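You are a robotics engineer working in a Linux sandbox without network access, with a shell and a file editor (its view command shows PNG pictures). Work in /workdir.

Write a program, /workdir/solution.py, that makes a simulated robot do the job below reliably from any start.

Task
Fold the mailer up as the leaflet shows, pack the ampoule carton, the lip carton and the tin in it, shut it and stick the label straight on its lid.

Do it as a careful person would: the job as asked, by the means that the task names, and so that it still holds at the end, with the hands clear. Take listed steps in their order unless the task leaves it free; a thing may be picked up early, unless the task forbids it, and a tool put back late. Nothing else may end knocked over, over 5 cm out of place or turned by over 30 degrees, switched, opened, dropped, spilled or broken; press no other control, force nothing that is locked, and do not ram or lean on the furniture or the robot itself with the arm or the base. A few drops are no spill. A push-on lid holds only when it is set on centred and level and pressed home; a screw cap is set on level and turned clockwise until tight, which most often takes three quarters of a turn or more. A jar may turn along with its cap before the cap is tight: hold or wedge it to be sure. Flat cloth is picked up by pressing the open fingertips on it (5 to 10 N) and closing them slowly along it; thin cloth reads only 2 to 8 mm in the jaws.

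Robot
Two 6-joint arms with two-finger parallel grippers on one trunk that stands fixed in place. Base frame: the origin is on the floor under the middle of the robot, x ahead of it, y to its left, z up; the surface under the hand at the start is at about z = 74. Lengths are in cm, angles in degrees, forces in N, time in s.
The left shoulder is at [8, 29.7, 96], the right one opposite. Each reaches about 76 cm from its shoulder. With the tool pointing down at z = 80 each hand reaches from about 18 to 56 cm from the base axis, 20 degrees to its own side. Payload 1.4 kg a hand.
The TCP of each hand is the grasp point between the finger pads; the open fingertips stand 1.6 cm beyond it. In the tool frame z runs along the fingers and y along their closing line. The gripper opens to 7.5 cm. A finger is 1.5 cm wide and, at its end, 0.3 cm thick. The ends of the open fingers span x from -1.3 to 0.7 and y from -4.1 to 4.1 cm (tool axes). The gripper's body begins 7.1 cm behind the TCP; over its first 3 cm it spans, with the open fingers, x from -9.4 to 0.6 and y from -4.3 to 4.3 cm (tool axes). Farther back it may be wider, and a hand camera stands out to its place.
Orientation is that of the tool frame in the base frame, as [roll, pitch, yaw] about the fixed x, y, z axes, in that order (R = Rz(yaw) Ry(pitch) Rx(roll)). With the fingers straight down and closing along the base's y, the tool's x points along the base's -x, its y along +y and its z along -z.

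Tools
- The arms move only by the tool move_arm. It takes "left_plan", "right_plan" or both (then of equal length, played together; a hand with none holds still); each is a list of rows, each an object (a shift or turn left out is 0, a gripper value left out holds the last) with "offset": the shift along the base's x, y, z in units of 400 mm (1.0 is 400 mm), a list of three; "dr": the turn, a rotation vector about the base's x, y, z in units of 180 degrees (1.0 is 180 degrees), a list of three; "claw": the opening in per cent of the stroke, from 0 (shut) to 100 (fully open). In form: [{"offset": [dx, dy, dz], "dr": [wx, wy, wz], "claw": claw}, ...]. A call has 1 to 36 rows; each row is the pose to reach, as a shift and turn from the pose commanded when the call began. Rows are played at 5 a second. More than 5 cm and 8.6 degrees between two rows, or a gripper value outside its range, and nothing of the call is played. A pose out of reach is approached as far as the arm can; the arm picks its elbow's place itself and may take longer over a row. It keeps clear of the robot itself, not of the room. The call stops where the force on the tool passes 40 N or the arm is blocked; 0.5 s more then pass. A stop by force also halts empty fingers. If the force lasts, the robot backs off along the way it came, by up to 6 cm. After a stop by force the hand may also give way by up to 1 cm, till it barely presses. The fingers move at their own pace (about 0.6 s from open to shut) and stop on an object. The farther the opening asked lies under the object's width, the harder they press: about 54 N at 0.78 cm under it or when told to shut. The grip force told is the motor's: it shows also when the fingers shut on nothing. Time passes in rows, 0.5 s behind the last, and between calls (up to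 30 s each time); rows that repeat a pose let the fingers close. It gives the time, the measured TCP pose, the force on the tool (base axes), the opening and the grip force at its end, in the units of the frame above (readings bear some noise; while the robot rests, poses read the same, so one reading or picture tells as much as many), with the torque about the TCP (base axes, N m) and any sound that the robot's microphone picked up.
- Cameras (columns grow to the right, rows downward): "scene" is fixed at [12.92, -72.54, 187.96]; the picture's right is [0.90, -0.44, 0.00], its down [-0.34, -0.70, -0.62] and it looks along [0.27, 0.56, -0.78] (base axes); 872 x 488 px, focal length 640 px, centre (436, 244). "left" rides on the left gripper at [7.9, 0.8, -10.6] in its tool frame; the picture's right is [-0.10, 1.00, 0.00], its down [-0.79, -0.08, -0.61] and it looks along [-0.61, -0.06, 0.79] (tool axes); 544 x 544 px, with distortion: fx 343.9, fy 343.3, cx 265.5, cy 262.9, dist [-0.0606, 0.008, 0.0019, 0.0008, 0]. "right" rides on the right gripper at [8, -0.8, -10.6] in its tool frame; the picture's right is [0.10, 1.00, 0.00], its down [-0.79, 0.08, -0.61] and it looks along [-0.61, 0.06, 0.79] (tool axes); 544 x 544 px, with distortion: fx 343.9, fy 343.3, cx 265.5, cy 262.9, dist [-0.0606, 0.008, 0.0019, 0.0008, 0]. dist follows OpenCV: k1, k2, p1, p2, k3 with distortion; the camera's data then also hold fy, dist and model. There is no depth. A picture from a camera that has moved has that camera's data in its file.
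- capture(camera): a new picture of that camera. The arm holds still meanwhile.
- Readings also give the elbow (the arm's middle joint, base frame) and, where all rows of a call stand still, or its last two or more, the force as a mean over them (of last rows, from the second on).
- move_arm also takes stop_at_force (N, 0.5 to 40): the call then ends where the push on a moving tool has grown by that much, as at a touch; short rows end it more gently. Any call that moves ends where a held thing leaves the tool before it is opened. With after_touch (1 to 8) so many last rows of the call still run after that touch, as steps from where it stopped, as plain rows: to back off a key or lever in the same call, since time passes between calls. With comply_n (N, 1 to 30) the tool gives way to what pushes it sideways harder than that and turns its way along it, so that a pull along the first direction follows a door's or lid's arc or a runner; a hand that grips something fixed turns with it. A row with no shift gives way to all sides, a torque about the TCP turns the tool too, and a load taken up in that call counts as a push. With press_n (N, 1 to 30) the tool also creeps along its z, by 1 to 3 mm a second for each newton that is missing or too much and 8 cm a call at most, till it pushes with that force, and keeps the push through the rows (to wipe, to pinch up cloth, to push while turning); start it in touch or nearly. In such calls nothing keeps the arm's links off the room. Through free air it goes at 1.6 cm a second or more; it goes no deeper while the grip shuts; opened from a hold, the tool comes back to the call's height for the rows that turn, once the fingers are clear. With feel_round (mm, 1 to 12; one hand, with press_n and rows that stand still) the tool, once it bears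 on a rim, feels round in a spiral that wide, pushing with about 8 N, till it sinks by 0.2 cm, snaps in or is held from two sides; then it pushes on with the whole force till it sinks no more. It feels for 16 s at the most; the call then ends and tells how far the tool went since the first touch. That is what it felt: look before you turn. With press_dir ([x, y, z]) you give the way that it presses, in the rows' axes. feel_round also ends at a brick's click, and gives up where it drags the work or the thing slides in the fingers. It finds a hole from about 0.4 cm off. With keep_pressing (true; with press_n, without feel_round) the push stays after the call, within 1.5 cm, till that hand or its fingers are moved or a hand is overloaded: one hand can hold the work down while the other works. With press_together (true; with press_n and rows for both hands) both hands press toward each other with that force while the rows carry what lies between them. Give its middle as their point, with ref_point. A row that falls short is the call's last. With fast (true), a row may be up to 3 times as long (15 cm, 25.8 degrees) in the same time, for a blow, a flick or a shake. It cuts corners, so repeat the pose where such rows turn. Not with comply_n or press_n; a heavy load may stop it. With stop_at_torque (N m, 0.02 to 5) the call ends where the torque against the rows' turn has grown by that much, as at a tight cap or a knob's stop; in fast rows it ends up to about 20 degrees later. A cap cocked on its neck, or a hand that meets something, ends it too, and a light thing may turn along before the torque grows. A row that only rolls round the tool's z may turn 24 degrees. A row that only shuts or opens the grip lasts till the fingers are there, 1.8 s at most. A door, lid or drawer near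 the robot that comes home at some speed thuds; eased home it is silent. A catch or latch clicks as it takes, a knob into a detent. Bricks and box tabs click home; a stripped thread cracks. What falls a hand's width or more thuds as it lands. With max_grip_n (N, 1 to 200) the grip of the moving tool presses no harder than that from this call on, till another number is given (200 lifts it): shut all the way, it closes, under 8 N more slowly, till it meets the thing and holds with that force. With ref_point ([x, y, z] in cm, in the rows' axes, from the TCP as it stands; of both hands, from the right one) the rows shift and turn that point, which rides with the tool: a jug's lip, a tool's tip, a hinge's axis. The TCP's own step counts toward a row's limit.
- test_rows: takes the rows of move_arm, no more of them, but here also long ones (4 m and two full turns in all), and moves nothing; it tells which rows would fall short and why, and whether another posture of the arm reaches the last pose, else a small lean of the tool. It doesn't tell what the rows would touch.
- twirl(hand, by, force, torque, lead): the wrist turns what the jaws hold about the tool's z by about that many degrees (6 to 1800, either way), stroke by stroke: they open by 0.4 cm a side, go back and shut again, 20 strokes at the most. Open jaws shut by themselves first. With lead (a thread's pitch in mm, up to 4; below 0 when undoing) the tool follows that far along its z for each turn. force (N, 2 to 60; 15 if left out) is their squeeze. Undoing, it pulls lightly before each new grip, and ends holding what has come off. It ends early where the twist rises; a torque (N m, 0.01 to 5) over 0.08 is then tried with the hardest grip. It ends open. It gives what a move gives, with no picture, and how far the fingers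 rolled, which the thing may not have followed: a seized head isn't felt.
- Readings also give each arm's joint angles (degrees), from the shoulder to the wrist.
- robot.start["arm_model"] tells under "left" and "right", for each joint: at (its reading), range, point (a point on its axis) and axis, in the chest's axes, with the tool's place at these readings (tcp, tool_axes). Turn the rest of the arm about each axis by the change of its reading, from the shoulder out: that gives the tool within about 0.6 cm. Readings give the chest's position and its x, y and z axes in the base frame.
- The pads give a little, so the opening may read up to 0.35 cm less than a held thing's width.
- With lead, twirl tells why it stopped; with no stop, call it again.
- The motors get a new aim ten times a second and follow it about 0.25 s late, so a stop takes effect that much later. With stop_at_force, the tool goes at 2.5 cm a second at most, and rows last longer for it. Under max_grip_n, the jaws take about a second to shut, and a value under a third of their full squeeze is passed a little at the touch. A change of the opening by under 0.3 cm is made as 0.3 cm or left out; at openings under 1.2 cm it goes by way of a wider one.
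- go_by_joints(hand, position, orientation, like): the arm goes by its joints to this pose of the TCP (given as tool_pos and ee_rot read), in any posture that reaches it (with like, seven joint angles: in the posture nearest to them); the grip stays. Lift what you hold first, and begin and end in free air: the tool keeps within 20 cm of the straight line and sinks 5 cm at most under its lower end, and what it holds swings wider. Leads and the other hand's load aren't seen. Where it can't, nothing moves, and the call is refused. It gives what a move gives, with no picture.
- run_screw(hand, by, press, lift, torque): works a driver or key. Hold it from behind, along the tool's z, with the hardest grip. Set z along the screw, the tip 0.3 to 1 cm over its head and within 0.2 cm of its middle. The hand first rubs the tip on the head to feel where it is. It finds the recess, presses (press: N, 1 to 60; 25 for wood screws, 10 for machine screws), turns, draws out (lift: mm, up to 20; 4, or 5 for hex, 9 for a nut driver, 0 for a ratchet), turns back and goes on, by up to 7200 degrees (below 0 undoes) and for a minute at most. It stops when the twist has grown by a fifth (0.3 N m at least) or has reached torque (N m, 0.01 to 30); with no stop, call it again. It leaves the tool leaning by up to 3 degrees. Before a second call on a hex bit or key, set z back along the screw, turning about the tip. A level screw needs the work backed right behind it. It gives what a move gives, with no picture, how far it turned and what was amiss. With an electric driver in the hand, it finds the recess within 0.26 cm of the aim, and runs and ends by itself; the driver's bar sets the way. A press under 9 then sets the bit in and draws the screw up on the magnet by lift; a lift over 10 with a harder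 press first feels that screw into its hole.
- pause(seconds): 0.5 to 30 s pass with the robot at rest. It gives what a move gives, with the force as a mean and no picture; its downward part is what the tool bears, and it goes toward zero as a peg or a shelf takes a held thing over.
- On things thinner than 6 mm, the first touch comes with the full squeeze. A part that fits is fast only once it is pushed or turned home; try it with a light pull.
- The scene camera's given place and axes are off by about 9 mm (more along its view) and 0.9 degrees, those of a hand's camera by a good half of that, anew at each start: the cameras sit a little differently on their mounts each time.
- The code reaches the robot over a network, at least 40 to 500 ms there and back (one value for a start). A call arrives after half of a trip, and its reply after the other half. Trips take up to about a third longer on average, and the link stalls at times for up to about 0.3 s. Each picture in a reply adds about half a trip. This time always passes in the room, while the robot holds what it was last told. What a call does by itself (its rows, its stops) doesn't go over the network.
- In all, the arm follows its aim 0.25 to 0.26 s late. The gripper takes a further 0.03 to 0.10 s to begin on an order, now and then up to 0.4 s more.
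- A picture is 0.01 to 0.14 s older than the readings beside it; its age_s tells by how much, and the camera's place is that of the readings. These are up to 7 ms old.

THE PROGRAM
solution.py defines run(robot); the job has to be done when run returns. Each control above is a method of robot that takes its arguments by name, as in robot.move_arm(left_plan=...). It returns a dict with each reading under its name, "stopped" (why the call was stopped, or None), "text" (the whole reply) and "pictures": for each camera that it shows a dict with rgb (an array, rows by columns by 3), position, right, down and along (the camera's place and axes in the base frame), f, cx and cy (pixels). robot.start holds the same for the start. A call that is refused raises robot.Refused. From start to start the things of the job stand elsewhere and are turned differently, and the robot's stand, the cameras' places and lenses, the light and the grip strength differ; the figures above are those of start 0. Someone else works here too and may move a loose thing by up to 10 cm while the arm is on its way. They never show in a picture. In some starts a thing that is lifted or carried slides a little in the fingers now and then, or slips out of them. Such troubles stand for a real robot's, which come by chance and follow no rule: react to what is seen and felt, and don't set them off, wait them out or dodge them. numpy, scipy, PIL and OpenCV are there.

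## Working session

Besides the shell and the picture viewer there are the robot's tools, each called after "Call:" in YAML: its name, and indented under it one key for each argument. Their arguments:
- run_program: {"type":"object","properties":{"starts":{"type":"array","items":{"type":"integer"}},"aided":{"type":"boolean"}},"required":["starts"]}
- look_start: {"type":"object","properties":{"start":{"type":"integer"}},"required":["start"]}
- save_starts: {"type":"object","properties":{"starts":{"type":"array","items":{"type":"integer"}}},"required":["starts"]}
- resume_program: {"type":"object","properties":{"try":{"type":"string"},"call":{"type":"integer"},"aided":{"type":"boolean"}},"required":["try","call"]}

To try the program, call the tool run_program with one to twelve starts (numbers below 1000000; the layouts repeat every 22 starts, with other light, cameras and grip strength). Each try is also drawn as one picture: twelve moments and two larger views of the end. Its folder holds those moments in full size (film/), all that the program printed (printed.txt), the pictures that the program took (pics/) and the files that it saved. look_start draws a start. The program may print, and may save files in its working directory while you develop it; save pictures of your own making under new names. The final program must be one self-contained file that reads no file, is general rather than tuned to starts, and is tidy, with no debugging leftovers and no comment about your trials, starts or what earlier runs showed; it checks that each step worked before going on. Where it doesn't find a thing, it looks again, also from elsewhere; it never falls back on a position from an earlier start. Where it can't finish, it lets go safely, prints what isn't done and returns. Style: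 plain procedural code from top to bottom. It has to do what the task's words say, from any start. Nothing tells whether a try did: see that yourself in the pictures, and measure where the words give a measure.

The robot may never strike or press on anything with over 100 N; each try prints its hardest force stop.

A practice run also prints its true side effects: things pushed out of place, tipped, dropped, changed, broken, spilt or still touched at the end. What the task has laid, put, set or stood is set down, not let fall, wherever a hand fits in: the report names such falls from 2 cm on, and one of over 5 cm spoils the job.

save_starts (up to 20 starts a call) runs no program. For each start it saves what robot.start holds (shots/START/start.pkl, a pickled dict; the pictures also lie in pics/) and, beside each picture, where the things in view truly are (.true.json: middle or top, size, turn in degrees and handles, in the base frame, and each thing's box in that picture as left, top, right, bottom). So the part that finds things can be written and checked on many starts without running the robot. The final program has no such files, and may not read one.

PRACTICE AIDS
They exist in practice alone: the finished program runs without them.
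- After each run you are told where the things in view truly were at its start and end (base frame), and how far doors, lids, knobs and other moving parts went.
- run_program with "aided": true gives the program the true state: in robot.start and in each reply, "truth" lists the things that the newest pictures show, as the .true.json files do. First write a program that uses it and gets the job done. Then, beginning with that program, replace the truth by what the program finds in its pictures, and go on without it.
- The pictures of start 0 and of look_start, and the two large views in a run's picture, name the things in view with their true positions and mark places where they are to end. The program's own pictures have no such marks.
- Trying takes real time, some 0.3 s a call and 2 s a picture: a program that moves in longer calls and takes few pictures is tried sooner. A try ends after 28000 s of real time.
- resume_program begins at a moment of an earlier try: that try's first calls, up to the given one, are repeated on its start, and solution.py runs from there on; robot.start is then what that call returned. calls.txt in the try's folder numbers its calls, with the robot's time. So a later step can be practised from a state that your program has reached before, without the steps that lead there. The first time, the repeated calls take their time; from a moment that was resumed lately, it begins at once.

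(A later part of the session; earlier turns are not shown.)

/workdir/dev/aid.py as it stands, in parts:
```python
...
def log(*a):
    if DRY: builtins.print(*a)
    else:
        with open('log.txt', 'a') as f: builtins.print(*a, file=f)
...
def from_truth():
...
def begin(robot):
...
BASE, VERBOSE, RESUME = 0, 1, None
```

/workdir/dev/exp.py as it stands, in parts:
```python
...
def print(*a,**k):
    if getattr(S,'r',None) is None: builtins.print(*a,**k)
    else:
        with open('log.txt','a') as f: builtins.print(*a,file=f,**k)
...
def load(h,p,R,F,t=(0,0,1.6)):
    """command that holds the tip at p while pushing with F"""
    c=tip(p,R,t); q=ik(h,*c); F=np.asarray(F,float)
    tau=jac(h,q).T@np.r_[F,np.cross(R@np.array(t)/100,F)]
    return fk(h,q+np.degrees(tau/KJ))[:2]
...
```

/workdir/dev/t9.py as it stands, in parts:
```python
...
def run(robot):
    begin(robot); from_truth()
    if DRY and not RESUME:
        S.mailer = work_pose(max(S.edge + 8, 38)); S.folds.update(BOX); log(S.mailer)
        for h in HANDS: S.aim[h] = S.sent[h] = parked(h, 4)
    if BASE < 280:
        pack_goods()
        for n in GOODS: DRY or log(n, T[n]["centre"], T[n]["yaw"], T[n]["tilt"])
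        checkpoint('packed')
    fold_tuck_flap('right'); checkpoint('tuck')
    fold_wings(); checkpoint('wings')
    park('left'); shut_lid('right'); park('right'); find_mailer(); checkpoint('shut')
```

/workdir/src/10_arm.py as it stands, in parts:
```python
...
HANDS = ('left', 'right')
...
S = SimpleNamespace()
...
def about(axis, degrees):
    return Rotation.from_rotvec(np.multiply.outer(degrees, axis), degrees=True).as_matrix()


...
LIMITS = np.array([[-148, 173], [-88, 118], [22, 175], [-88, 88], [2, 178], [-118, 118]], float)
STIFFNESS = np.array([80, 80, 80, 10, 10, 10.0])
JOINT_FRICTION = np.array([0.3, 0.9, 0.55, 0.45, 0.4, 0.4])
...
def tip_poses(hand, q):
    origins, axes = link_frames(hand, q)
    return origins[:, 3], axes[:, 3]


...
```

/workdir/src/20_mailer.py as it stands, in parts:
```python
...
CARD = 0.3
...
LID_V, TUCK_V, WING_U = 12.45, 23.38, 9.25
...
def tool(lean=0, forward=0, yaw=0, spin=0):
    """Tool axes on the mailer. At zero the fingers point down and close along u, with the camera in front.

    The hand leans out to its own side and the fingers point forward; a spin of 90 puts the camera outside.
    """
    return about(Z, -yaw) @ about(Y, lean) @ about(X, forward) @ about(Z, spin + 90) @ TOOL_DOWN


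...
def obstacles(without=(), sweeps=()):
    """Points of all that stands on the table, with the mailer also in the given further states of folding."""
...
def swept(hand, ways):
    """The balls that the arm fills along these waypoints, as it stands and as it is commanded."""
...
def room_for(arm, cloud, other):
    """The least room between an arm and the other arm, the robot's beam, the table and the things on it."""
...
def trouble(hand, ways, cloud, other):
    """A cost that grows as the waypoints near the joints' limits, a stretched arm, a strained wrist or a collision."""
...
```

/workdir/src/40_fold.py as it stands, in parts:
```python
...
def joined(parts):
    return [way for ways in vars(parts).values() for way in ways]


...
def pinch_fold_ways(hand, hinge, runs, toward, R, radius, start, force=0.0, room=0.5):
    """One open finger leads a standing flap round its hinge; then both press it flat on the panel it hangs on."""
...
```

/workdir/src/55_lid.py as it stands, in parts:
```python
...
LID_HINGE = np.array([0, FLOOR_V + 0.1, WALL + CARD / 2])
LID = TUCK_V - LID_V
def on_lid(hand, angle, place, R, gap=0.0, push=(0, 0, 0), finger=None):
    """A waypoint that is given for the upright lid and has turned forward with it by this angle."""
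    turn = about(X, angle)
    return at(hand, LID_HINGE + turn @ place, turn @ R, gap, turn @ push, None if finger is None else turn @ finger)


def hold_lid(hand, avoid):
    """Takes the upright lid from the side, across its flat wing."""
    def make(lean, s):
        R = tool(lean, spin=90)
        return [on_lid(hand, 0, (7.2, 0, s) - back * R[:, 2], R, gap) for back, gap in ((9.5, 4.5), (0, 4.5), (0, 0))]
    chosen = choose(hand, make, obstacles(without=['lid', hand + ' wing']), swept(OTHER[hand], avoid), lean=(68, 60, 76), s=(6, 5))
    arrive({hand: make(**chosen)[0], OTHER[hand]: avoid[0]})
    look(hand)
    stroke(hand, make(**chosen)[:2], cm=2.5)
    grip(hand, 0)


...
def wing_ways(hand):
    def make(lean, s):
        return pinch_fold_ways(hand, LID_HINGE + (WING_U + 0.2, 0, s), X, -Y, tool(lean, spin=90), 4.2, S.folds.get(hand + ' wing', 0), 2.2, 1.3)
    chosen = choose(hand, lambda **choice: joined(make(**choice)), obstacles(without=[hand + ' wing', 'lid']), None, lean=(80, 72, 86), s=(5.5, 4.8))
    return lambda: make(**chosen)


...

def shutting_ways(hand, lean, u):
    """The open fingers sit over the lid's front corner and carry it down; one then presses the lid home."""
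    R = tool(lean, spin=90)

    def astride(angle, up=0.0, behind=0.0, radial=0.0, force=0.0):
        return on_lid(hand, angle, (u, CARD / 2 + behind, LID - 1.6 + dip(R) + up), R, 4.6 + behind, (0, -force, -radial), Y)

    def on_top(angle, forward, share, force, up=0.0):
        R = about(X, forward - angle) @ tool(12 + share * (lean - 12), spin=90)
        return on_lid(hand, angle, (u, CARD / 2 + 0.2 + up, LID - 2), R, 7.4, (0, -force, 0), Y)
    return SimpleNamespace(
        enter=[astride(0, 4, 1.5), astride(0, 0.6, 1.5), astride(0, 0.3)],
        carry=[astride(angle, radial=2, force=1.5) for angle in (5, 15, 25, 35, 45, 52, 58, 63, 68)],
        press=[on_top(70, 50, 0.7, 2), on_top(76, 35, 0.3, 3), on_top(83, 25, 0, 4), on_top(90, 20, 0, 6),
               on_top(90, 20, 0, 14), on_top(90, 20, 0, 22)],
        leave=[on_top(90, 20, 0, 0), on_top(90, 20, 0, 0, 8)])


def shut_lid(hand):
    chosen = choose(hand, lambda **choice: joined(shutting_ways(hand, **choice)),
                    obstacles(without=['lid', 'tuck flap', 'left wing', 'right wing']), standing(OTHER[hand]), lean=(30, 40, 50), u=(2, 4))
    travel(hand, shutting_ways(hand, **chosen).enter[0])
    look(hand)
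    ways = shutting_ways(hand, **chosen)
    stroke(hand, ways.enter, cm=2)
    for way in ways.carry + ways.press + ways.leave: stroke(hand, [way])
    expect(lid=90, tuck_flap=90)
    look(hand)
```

View /workdir/runs/053_start1/film.png

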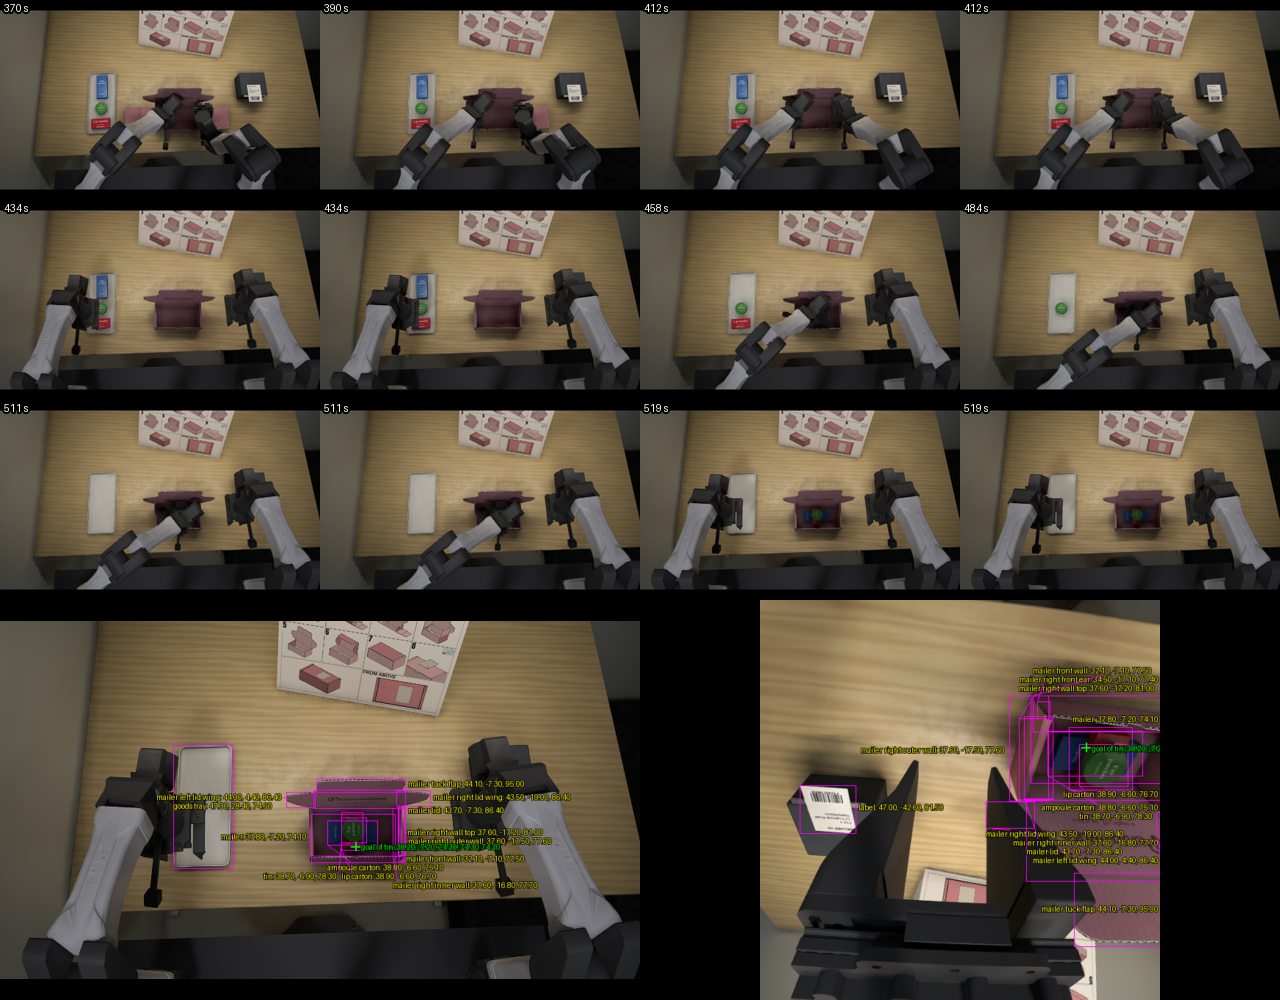

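```bash
cd /workdir && python3 - <<'EOF'
import re
p='src/55_lid.py'; s=open(p).read()
s=s.replace("X, -Y, tool(lean, spin=90), 4.2, S.folds.get(hand + ' wing', 0), 2.2, 1.3)","X, -Y, tool(lean, spin=90), 3.6, S.folds.get(hand + ' wing', 0), 2.5, 1.3)")
s=s.replace("lean=(80, 72, 86), s=(5.5, 4.8))","lean=(62, 68, 56, 50), s=(4.4, 4))")
s=s.replace("lean=(68, 60, 76), s=(6, 5))","lean=(62, 55, 68), s=(5, 6))")
open(p,'w').write(s)
EOF
cat > dev/p2.py <<'EOF'
BOX = {'front wall': 89, 'back wall': 89, **{f'{h} {n}': a for h in HANDS for n, a in (('front ear', 90), ('back ear', 90), ('outer wall', 90), ('wall top', 84), ('inner wall', 96))}}
def run(robot):
    begin(robot); from_truth(); S.folds.update(BOX); S.places = {}
    def show(tag, hand, ways, without):
        arm = swept(hand, ways); q = arm.q; m = np.minimum(q - LIMITS[:, 0], LIMITS[:, 1] - q).min(0)
        cloud = obstacles(without=without)
        return '%s J%d %3.0f r%4.1f c%3.0f' % (tag, m.argmin() + 1, m.min(), room_for(arm, cloud, None), min(trouble(hand, ways, cloud, None), 999))
    for x in (37, 40, 43):
        for y in (-10, -5, 0, 5, 10):
            S.mailer = np.array([x, y, -90.]); S.folds['tuck flap'] = 0
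            a = [show(f'T{lean}', 'right', joined(pinch_fold_ways('right', LID_HINGE + (4, 0, LID), Z, -Y, tool(lean, spin=90), 4.6, 0, 3.5, 1.3)), ['tuck flap', 'lid', 'right wing']) for lean in (52, 60)]
            S.folds['tuck flap'] = 100
            a += [show(f'W{lean}', 'right', joined(pinch_fold_ways('right', LID_HINGE + (WING_U + 0.2, 0, 4.2), X, -Y, tool(lean, spin=90), 3.6, 0, 2.5, 1.3)), ['lid', 'right wing']) for lean in (55, 62)]
            a += [show(f'S{lean}', 'right', joined(shutting_ways('right', lean, 2)), ['lid', 'tuck flap', 'left wing', 'right wing']) for lean in (30, 40, 50, 60)]
            log(x, '%3d' % y, ' | '.join(a))
EOF
dev/mk dev/p2.py -d 1
```

```text
--- start 1
37 -10 T52 J4  -0 r 6.9 c999 | T60 J4  -1 r 6.8 c999 | W55 J4   5 r 0.0 c 17 | W62 J6  -4 r 0.6 c999 | S30 J4 -24 r-2.3 c999 | S40 J4 -40 r-2.8 c999 | S50 J4 -47 r-3.2 c999 | S60 J4 -44 r-4.0 c999
37  -5 T52 J4  10 r 6.9 c  0 | T60 J4  13 r 6.8 c  0 | W55 J6  16 r 0.0 c 15 | W62 J6   7 r 0.6 c  4 | S30 J4  -5 r-2.3 c999 | S40 J4 -21 r-2.8 c999 | S50 J4 -32 r-3.4 c999 | S60 J4 -37 r-4.4 c999
37   0 T52 J4  19 r 6.9 c  0 | T60 J4  26 r 6.8 c  0 | W55 J6  27 r 0.0 c 15 | W62 J6  21 r 0.6 c  4 | S30 J4   8 r-2.4 c 96 | S40 J4  -6 r-2.8 c999 | S50 J4 -18 r-3.4 c999 | S60 J4 -26 r-4.6 c999
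37   5 T52 J4  26 r 6.9 c  0 | T60 J5  31 r 6.8 c  0 | W55 J5  34 r 0.0 c 15 | W62 J5  26 r 0.6 c  4 | S30 J4  19 r-2.5 c 99 | S40 J4   5 r-2.8 c113 | S50 J4  -6 r-3.5 c999 | S60 J4 -15 r-4.5 c999
37  10 T52 J4  30 r 6.9 c  0 | T60 J5  34 r 6.8 c  0 | W55 J5  35 r 0.0 c 15 | W62 J5  28 r 0.6 c  4 | S30 J4  22 r-2.6 c103 | S40 J4  15 r-2.8 c110 | S50 J4   4 r-3.6 c140 | S60 J4  -5 r-3.8 c999
40 -10 T52 J4  -8 r 6.9 c999 | T60 J4  -8 r 6.8 c999 | W55 J4  -0 r 0.0 c999 | W62 J4  -8 r 0.6 c999 | S30 J4 -16 r-1.7 c999 | S40 J4 -26 r-2.4 c999 | S50 J4 -30 r-3.2 c999 | S60 J4 -28 r-3.7 c999
40  -5 T52 J4   3 r 6.9 c  5 | T60 J4   7 r 6.8 c  1 | W55 J4  12 r 0.0 c 15 | W62 J4   7 r 0.6 c  4 | S30 J4  -2 r-1.7 c999 | S40 J4 -14 r-2.5 c999 | S50 J4 -22 r-3.4 c999 | S60 J4 -25 r-3.4 c999
40   0 T52 J4  12 r 6.9 c  1 | T60 J4  20 r 6.8 c  0 | W55 J4  23 r 0.0 c 15 | W62 J4  21 r 0.6 c  4 | S30 J4   9 r-1.6 c 71 | S40 J4  -3 r-2.5 c999 | S50 J4 -12 r-3.3 c999 | S60 J4 -18 r-2.7 c999
40   5 T52 J4  18 r 6.9 c  1 | T60 J4  30 r 6.8 c  0 | W55 J5  33 r 0.0 c 15 | W62 J5  26 r 0.6 c  4 | S30 J4  19 r-1.6 c 70 | S40 J4   7 r-2.4 c 99 | S50 J4  -2 r-2.8 c999 | S60 J4  -9 r-2.0 c999
40  10 T52 J3  16 r 6.9 c  2 | T60 J5  34 r 6.8 c  0 | W55 J5  35 r 0.0 c 15 | W62 J5  28 r 0.6 c  4 | S30 J3   1 r-1.5 c 76 | S40 J4  16 r-2.3 c 93 | S50 J4   7 r-2.4 c 96 | S60 J4  -1 r-1.3 c999
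43 -10 T52 J4 -30 r 6.9 c999 | T60 J4 -29 r 6.8 c999 | W55 J4  -9 r 0.0 c999 | W62 J4 -19 r 0.6 c999 | S30 J4  -8 r-1.7 c999 | S40 J4 -15 r-2.3 c999 | S50 J4 -18 r-2.2 c999 | S60 J4 -16 r-0.9 c999
43  -5 T52 J4 -18 r 6.9 c999 | T60 J4  -6 r 6.8 c999 | W55 J4   5 r 0.0 c 17 | W62 J4  -0 r 0.6 c999 | S30 J4   2 r-1.5 c 72 | S40 J4  -7 r-1.9 c999 | S50 J4 -13 r-1.8 c999 | S60 J4 -16 r-0.6 c999
43   0 T52 J3 -12 r 6.9 c999 | T60 J4  10 r 6.8 c  2 | W55 J4  17 r 0.0 c 15 | W62 J4  15 r 0.6 c  4 | S30 J4  11 r-1.1 c 54 | S40 J4   1 r-1.5 c 71 | S50 J4  -6 r-1.2 c999 | S60 J4 -11 r-0.1 c999
43   5 T52 J3 -14 r 6.9 c999 | T60 J3  18 r 6.8 c  2 | W55 J4  28 r 0.0 c 15 | W62 J5  26 r 0.6 c  4 | S30 J3   6 r-0.7 c 44 | S40 J4  10 r-1.0 c 49 | S50 J4   2 r-0.6 c 40 | S60 J4  -4 r-0.1 c999
43  10 T52 J3 -20 r 6.9 c999 | T60 J3  14 r 6.8 c  2 | W55 J5  35 r 0.0 c 15 | W62 J5  27 r 0.6 c  4 | S30 J3 -24 r-0.4 c999 | S40 J3  14 r-0.5 c 35 | S50 J4  10 r 0.0 c 15 | S60 J4   3 r-0.1 c 22
dry ok 0.0 s 0 calls 0 looks
```

```bash
cd /workdir && python3 - <<'EOF'
p='src/55_lid.py'; s=open(p).read()
a=s.index('def shutting_ways'); b=s.index('def shut_lid')
s=s[:a]+'''def shutting_ways(hand, lean, u):
    """The open fingers sit over the lid's front corner and carry it down; one then presses the lid home."""
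    def axes(angle):
        return about(X, 0.25 * angle - angle) @ tool(np.interp(angle, (0, 60), (lean, 15)), spin=90)

    def astride(angle, up=0.0, behind=0.0, radial=0.0, force=0.0):
        R = axes(angle)
        gap = 3.9 / abs(R[1, 1])
        down = 1.3 + gap * abs(R[2, 1]) - 0.5 * abs(R[2, 0])
        return on_lid(hand, angle, (u, CARD / 2 + behind, LID - down + up), R, gap + behind, (0, -force, -radial), Y)

    def on_top(angle, place, force, up=0.0):
        return on_lid(hand, angle, (u, CARD / 2 + 0.2 + up, place), axes(angle), 7.4, (0, -force, 0), Y)
    return SimpleNamespace(
        enter=[astride(0, 4, 1.5), astride(0, 0.6, 1.5), astride(0, 0.3)],
        carry=[astride(angle, radial=2, force=1.5 + angle / 40) for angle in (5, 15, 25, 35, 45, 52, 58, 63, 67)],
        press=[on_top(67, 5.5, 3), on_top(74, 7.5, 3), on_top(83, 9, 4), on_top(90, 9, 6), on_top(90, 9, 14), on_top(90, 9, 22)],
        leave=[on_top(90, 9, 0), on_top(90, 9, 0, 8)])


'''+s[b:]
open(p,'w').write(s)
EOF
sed -i 's/for lean in (30, 40, 50, 60)/for lean in (15, 25, 35, 45)/; s/for x in (37, 40, 43)/for x in (37, 40)/' dev/p2.py; dev/mk dev/p2.py -d 1 | cut -d'|' -f1,5-
```

```text
--- start 1
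37 -10 T52 J4  -0 r 6.9 c999 | S15 J4  16 r 0.1 c 14 | S25 J4  22 r 0.1 c 14 | S35 J3  25 r 0.1 c 14 | S45 J3  25 r 0.1 c 14
37  -5 T52 J4  10 r 6.9 c  0 | S15 J4  14 r 0.6 c  5 | S25 J4  23 r 0.6 c  5 | S35 J4  30 r 0.6 c  5 | S45 J3  34 r 0.6 c  5
37   0 T52 J4  19 r 6.9 c  0 | S15 J4  10 r 0.6 c  5 | S25 J4  22 r 0.6 c  5 | S35 J4  32 r 0.6 c  5 | S45 J4  43 r 0.6 c  5
37   5 T52 J4  26 r 6.9 c  0 | S15 J4  -1 r 0.6 c999 | S25 J4  19 r 0.6 c  5 | S35 J4  32 r 0.6 c  5 | S45 J4  45 r 0.6 c  5
37  10 T52 J4  30 r 6.9 c  0 | S15 J3 -30 r 0.6 c999 | S25 J3   5 r 0.6 c 10 | S35 J4  30 r 0.6 c  5 | S45 J4  46 r 0.6 c  5
40 -10 T52 J4  -8 r 6.9 c999 | S15 J4  12 r 0.6 c  9 | S25 J4  18 r 0.6 c  9 | S35 J4  23 r 0.6 c  9 | S45 J4  28 r 0.6 c  9
40  -5 T52 J4   3 r 6.9 c  5 | S15 J4   9 r 0.6 c  6 | S25 J4  18 r 0.6 c  5 | S35 J4  26 r 0.6 c  5 | S45 J4  34 r 0.6 c  5
40   0 T52 J4  12 r 6.9 c  1 | S15 J4   2 r 0.6 c 12 | S25 J4  16 r 0.6 c  5 | S35 J4  27 r 0.6 c  5 | S45 J4  38 r 0.6 c  5
40   5 T52 J4  18 r 6.9 c  1 | S15 J3 -22 r 0.6 c999 | S25 J4  10 r 0.6 c  7 | S35 J4  26 r 0.6 c  5 | S45 J4  40 r 0.6 c  5
40  10 T52 J3  16 r 6.9 c  2 | S15 J3 -46 r 0.6 c999 | S25 J3 -22 r 0.6 c999 | S35 J3  18 r 0.6 c  6 | S45 J3  39 r 0.6 c  5
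dry ok 0.0 s 0 calls 0 looks
```

```bash
cd /workdir && python3 - <<'EOF'
p='src/55_lid.py'; s=open(p).read()
s=s.replace("""        return on_lid(hand, angle, (u, CARD / 2 + 0.2 + up, place), axes(angle), 7.4, (0, -force, 0), Y)""","""        R = about(X, 6 - angle) @ tool(15, spin=90)
        return on_lid(hand, angle, (u, CARD / 2 + 0.2 + up, place), R, 6.8, (0, -force, 0), Y)""")
s=s.replace("lean=(30, 40, 50), u=(2, 4))","lean=(25, 35, 45), u=(1, 3))")
open(p,'w').write(s)
p='dev/t9.py'; s=open(p).read()
s=s.replace("if BASE < 280:","if not RESUME:")
open(p,'w').write(s)
EOF
dev/mk dev/t9.py -r runs/053_start1/cp_packed.pkl -d 1 -v
```

```text
--- start 1
  choose fold_tuck_flap r {'lean': 60, 'u': 4} cost 0.0 margin 8 q3 63 strain 6 room 6.8 (0.0s) 
  choose hold_lid l {'lean': 62, 's': 5} cost 0.2 margin 28 q3 102 strain 0 room 1.5 (0.0s) 
  choose wing_ways r {'lean': 62, 's': 4.4} cost 8.1 margin 3 q3 73 strain 4 room 0.4 (0.0s) cloud 0.4 ball 35 row 3/18 at [29. 10.  8.] table 7.7 beam 21.4
  choose wing_ways l {'lean': 68, 's': 4.4} cost 0.9 margin 20 q3 89 strain 3 room 1.3 (0.0s) 
  choose hold_lid l {'lean': 68, 's': 5} cost 0.0 margin 21 q3 105 strain 0 room 1.6 (0.0s) 
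  choose shut_lid r {'lean': 25, 'u': 3} cost 2.9 margin 22 q3 78 strain 6 room 0.8 (0.1s) cloud 0.8 ball 43 row 11/23 at [ 4. -6.  7.] table 15.0 beam 5.2 arm 25.5
dry ok 124.2 s 82 calls 11 looks
```

Call:
resume_program:
  try: "053_start1"
  call: 316
  aided: true

```text
start 1: the program crashed; ended at 544 s after 15 calls; force stops 0; side effects: gift right dust is still touched; picture: runs/054_start1/film.png
truly, at the start (base frame, cm): mailer middle [40.7, -3.7, 74.1], turned -99.0 degrees; ampoule carton middle [54.5, 28.5, 75.2], turned -88.0 degrees; mailer inside top [41.1, -3.8, 74.3], turned -99.0 degrees; lip carton middle [36.5, 28.5, 75.2], turned -88.0 degrees; tin middle [43.8, 28.5, 75.2], turned -90.0 degrees; label middle [47.0, -42.6, 81.5], turned -90.0 degrees; label feeder middle [51.3, -42.6, 77.7], turned -90.0 degrees; mailer right inner wall middle [37.5, -24.7, 74.1], turned to 0.0 degrees (shut 90.0, open 0.0); mailer right wall top middle [38.1, -21.0, 74.1], turned to 0.0 degrees (shut 90.0, open 0.0); goods tray middle [47.0, 28.5, 74.6], turned -90.0 degrees; mailer right outer wall middle [38.7, -17.3, 74.1], turned to -0.0 degrees (shut 90.0, open 0.0); mailer right front ear middle [30.0, -14.8, 74.1], turned to -0.0 degrees (shut 90.0, open 0.0); mailer right back ear middle [47.6, -17.4, 74.1], turned to 0.0 degrees (shut 90.0, open 0.0); mailer left inner wall middle [43.9, 17.2, 74.1], turned to 0.0 degrees (shut 90.0, open 0.0); mailer left front ear middle [33.8, 10.0, 74.1], turned to -0.0 degrees (shut 90.0, open 0.0); mailer left wall top middle [43.4, 13.6, 74.1], turned to 0.0 degrees (shut 90.0, open 0.0)
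truly, at the end (base frame, cm): mailer middle [36.6, -7.2, 74.1], turned -98.0 degrees; ampoule carton middle [37.7, -7.0, 75.1], turned 174.0 degrees; mailer inside top [37.0, -7.3, 74.3], turned -98.0 degrees; lip carton middle [37.6, -6.7, 76.7], turned -8.0 degrees; tin middle [37.4, -7.0, 78.3], turned -13.0 degrees; label middle [47.0, -42.6, 81.5], turned -90.0 degrees; mailer left lid wing middle [42.9, 3.8, 86.4], turned to -0.8 degrees (shut 90.0, open 0.0); mailer lid middle [41.3, -7.8, 86.4], turned to 7.3 degrees (shut 90.0, open 0.0); mailer right lid wing middle [39.7, -19.4, 86.4], turned to 0.3 degrees (shut 90.0, open 0.0); mailer left wall top middle [37.9, 2.7, 81.0], turned to 80.9 degrees (shut 90.0, open 0.0); mailer tuck flap middle [39.3, -7.6, 94.6], turned to 15.5 degrees (shut 90.0, open 0.0); mailer left inner wall middle [37.9, 2.3, 77.7], turned to 98.4 degrees (shut 90.0, open 0.0); mailer left outer wall middle [38.0, 3.1, 77.6], turned to 89.7 degrees (shut 90.0, open 0.0); mailer right wall top middle [35.3, -17.1, 81.0], turned to 81.4 degrees (shut 90.0, open 0.0); mailer back wall middle [42.2, -7.9, 77.6], turned to 91.1 degrees (shut 90.0, open 0.0); mailer right inner wall middle [35.3, -16.8, 77.7], turned to 97.9 degrees (shut 90.0, open 0.0)
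truly, parts that move: mailer right inner wall turns from 90 (shut) to 0 (open) degrees: 0 at the start, 0 to 98.1 on the way, 97.9 at the end; mailer right wall top turns from 90 (shut) to 0 (open) degrees: 0 at the start, 0 to 81.4 on the way, 81.4 at the end; mailer right outer wall turns from 90 (shut) to 0 (open) degrees: -0 at the start, -0 to 89.6 on the way, 89.6 at the end; mailer right front ear turns from 90 (shut) to 0 (open) degrees: -0 at the start, -0 to 89.5 on the way, 89.5 at the end; mailer right back ear turns from 90 (shut) to 0 (open) degrees: 0 at the start, 0 to 0 on the way, 0 at the end; mailer left inner wall turns from 90 (shut) to 0 (open) degrees: 0 at the start, 0 to 98.5 on the way, 98.4 at the end; mailer left front ear turns from 90 (shut) to 0 (open) degrees: -0 at the start, -0 to 89.5 on the way, 89.5 at the end; mailer left wall top turns from 90 (shut) to 0 (open) degrees: 0 at the start, 0 to 80.9 on the way, 80.9 at the end
Traceback (most recent call last):
  File "solution.py", line 1166, in run
    fold_tuck_flap('right'); checkpoint('tuck')
    ~~~~~~~~~~~~~~^^^^^^^^^
  File "solution.py", line 964, in fold_tuck_flap
    let_lid_go(OTHER[hand])
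    ~~~~~~~~~~^^^^^^^^^^^^^
  File "solution.py", line 950, in let_lid_go
    grip(hand, 3.5)
    ~~~~^^^^^^^^^^^
  File "solution.py", line 257, in grip
    stroke(hand, [S.aim[hand]._replace(gap=gap)], cm=FULL_GAP, settle=1 + round(5 * wait), max_grip_n=force)
    ~~~~~~^^^^^^^^^^^^^^^^^^^^^^^^^^^^^^^^^^^^^^^^^^^^^^^^^^^^^^^^^^^^^^^^^^^^^^^^^^^^^^^^^^^^^^^^^^^^^^^^^^
  File "solution.py", line 1103, in stroke
    return _stroke(hand, ways, *a, **k)
  File "solution.py", line 253, in stroke
    raise Failed(f'the {hand} hand was stopped on its way')
<run_path>.Failed: the left hand was stopped on its way
```

```bash
cd /workdir && dev/lg - | cut -c1-150
```

```text
runs/054_start1
#319 cap l 38.0,-7.1,-91 t0 llW:-0 l:-2 rlW:0 tf:-0
#320 hold_lid l tip 7.1 5.7 12.0 err -0.1 -0.1 0.0 F 1 -0 2 g4.66 | 38.0,-7.2,-91 t0 llW:-0 l:-1 rlW:0 tf:-0
#321 hold_lid l tip 7.1 5.7 11.9 err -0.1 -0.0 -0.0 F 1 -1 2 g0.22 | 37.9,-7.3,-91 t0 llW:2 l:-1 rlW:0 tf:-0
#322 cap r 37.9,-7.3,-91 t0 llW:2 l:-1 rlW:0 tf:-0
#323 fold_tuck_flap r tip 3.9 11.2 21.7 err -0.1 0.0 -0.1 F 1 6 -0 g6.14 | 37.9,-7.3,-91 t0 llW:2 l:-1 rlW:0 tf:-0
#324 fold_tuck_flap r tip 4.1 10.0 22.6 err 0.1 0.5 0.1 F 2 7 1 g6.12 | 37.8,-7.3,-91 t0 llW:2 l:-1 rlW:0 tf:4
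#325 fold_tuck_flap r tip 4.4 7.2 22.2 err 0.4 -0.4 -0.2 F 2 9 3 g6.1 | 37.3,-7.4,-94 t0 llW:4 l:0 rlW:0 tf:15
#326 fold_tuck_flap r tip 4.4 6.6 22.1 err 0.4 0.7 0.6 F 2 9 5 g6.1 | 37.3,-7.4,-94 t0 llW:4 l:0 rlW:0 tf:22
#327 fold_tuck_flap r tip 4.3 6.4 21.7 err 0.3 1.6 1.6 F 2 7 8 g6.1 | 37.3,-7.4,-94 t0 llW:4 l:1 rlW:0 tf:28
#328 fold_tuck_flap r tip 4.2 6.8 20.7 err 0.2 2.6 2.3 F 2 6 9 g6.1 | 37.3,-7.4,-94 t0 llW:4 l:0 rlW:0 tf:34
#329 fold_tuck_flap r tip 4.1 7.5 19.5 err 0.1 3.3 2.7 F 2 4 11 g5.76 | 37.3,-7.4,-94 t0 llW:4 l:0 rlW:0 tf:36
#330 fold_tuck_flap r tip 4.3 8.6 17.9 err 0.3 4.1 2.6 F 1 4 8 g5.04 | 37.3,-7.4,-94 t0 llW:4 l:-0 rlW:0 tf:27
   TEXT  ["left hand out of reach, approached as far as the arm can: row 1 (row 1: the arm can't take that pose from this posture; short by 0.0 cm and
#331 let_lid_go l tip 7.0 5.4 12.0 err -0.4 -0.4 0.1 F 0 -2 1 g3.52 | 36.6,-7.2,-98 t0 llW:-1 l:7 rlW:0 tf:16
  File "solution.py", line 257, in grip
    stroke(hand, [S.aim[hand]._replace(gap=gap)], cm=FULL_GAP, settle=1 + round(5 * wait), max_grip_n=force)
    ~~~~~~^^^^^^^^^^^^^^^^^^^^^^^^^^^^^^^^^^^^^^^^^^^^^^^^^^^^^^^^^^^^^^^^^^^^^^^^^^^^^^^^^^^^^^^^^^^^^^^^^^
  File "solution.py", line 1103, in stroke
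    return _stroke(hand, ways, *a, **k)
  File "solution.py", line 253, in stroke
    raise Failed(f'the {hand} hand was stopped on its way')
<run_path>.Failed: the left hand was stopped on its way
```

View /workdir/runs/054_start1/film.png

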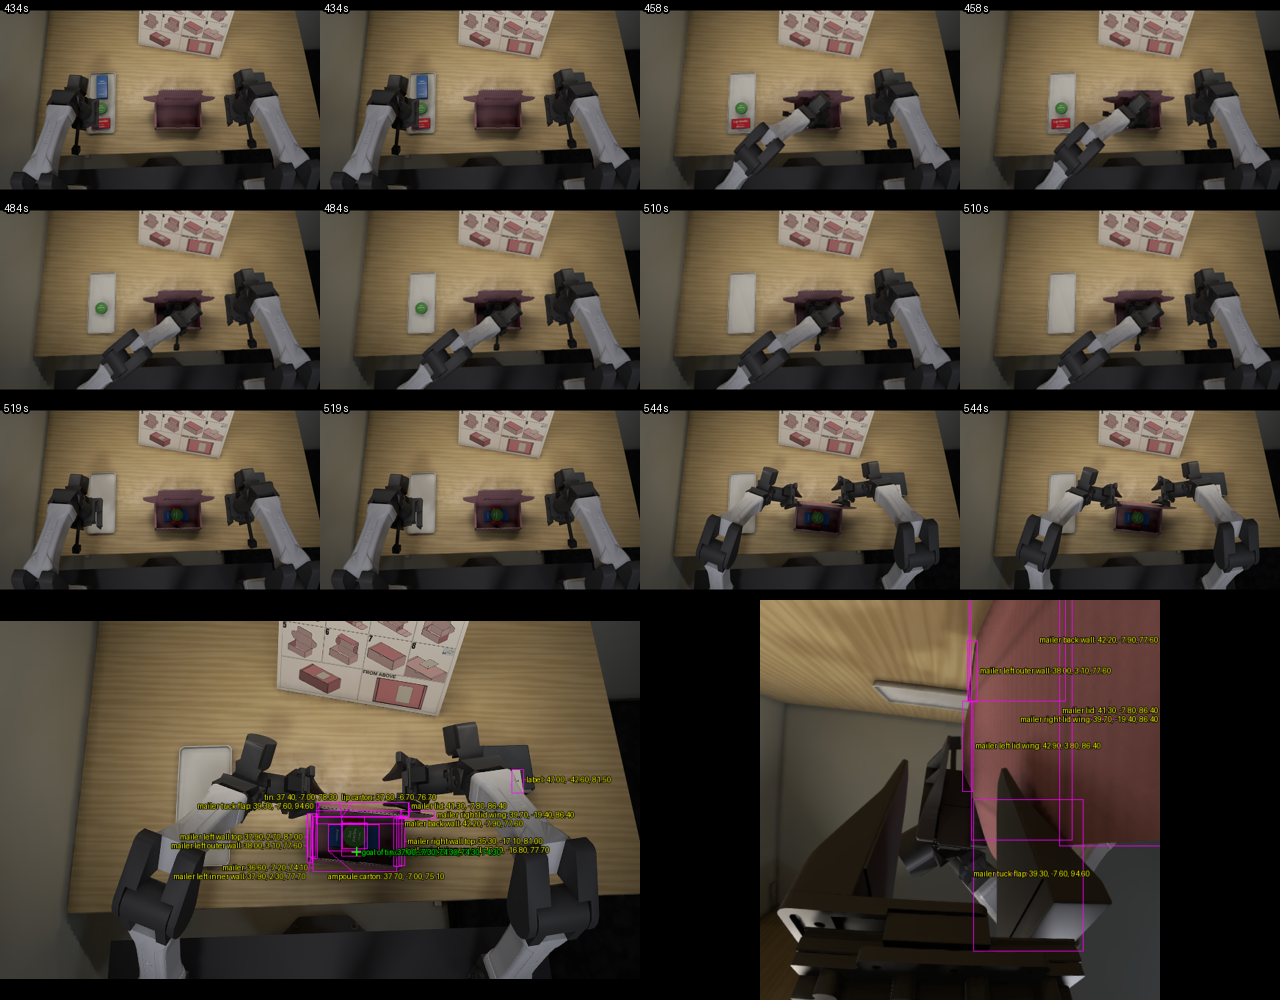

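```bash
cd /workdir && grep -h "out of reach" runs/054_start1/log.txt | cut -c1-400; ls runs/054_start1/film runs/054_start1/pics
```

```text
   TEXT  ["left hand out of reach, approached as far as the arm can: row 1 (row 1: the arm can't take that pose from this posture; short by 0.0 cm and 3.0 degree"] [-1.5, 0.4, 0.9] [3.0, -1.8, 2.4]
runs/054_start1/film:
00_434s.png
01_434s.png
02_458s.png
03_458s.png
04_484s.png
05_484s.png
06_510s.png
07_510s.png
08_519s.png
09_519s.png
10_544s.png
11_544s.png

runs/054_start1/pics:
374_scene.json
374_scene.png
377_left.json
377_left.png
380_right.json
380_right.png
```

```bash
cd /workdir && cat > /tmp/q.py <<'EOF'
import pickle,numpy as np,sys
np.set_printoptions(precision=1,suppress=True,linewidth=200)
exec(open('src/10_arm.py').read())
QS=pickle.load(open(sys.argv[1]+'/qs.pkl','rb'))
for h,(q,qc),qs,lead,qr,push in QS[int(sys.argv[2]):]:
    qr=np.array(qr)[[0,1,3,4,5,6]] if len(qr)==7 else np.array(qr)
    d=qs[0]-qr
    here=tip_poses(h,qr[None])[0]
    L=np.stack([tip_poses(h,qr[None]+n)[0]-here for n in 0.01*np.eye(6)],1)[0]/np.radians(0.01)/100
    tau=np.radians(d-lead*JOINT_FRICTION)*STIFFNESS
    w=1/STIFFNESS
    F=np.linalg.lstsq(L*w[:,None],tau*w,rcond=None)[0]
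    print(h[0],'q',qr,'d',d,'F',F,'res',np.degrees((tau-L@F)*w),'push',push)
EOF
python3 /tmp/q.py runs/054_start1 4
```

```text
r q [  6.6  33.1  75.8  58.5  30.7 -75.3] d [ 0.3 -1.2  0.7 -0.6  0.6  0.6] F [ 0.1 -0.4  0.2] res [ 0.1 -0.2  0.2 -0.1  0.   0.2] push [0. 0. 0.]
r q [  6.7  28.4  81.2  55.8  31.  -75. ] d [ 0.5 -0.9  0.7  0.7  0.3  0.9] F [-1.  -0.  -0.2] res [ 0.1 -0.  -0.1 -0.   0.   0.2] push [0. 0. 0.]
r q [  6.8  24.1  88.2  55.5  31.1 -74.5] d [ 1.2 -0.5  1.1  3.   0.3  1.9] F [-2.2  1.3 -1.7] res [ 0.2 -0.1 -0.2 -0.2  0.1  0.9] push [-3.3  0.1 -1.2]
r q [  7.   20.2  94.   49.7  31.4 -73.4] d [1.2 0.3 2.2 3.4 1.1 1.3] F [-2.7  2.4 -4.5] res [-0.1 -0.1  0.2 -0.1 -0.   0.1] push [-2.5  0.  -2.4]
r q [  7.1  17.4  99.5  43.2  31.4 -72.6] d [1.3 1.3 2.5 4.3 2.1 0.7] F [-2.5  3.5 -7.2] res [-0.3  0.3  0.1  0.1 -0.1 -0.5] push [-1.4  0.  -3.2]
r q [  7.2  16.8 103.8  36.1  31.3 -72. ] d [ 1.1  2.1  2.3  5.5  2.9 -0.1] F [-2.5  2.9 -8.2] res [-0.3  0.6 -0.5  0.3 -0.2 -1.3] push [-0.   0.  -3.5]
r q [  7.   18.5 104.9  32.4  30.7 -72.1] d [ 0.9  3.1  3.2  4.3  3.7 -0.8] F [-1.4  2.9 -8.5] res [-0.1 -0.2  0.6  0.2 -0.1 -1.3] push [ 1.2 -0.  -3.3]
r q [  6.8  20.7 105.7  28.1  31.6 -72.9] d [ 0.6  2.7  2.9  4.5  2.5 -0.6] F [-2.   2.2 -6.8] res [-0.  -0.2  0.5  0.1 -0.1 -1. ] push [ 2.2 -0.  -2.7]
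```

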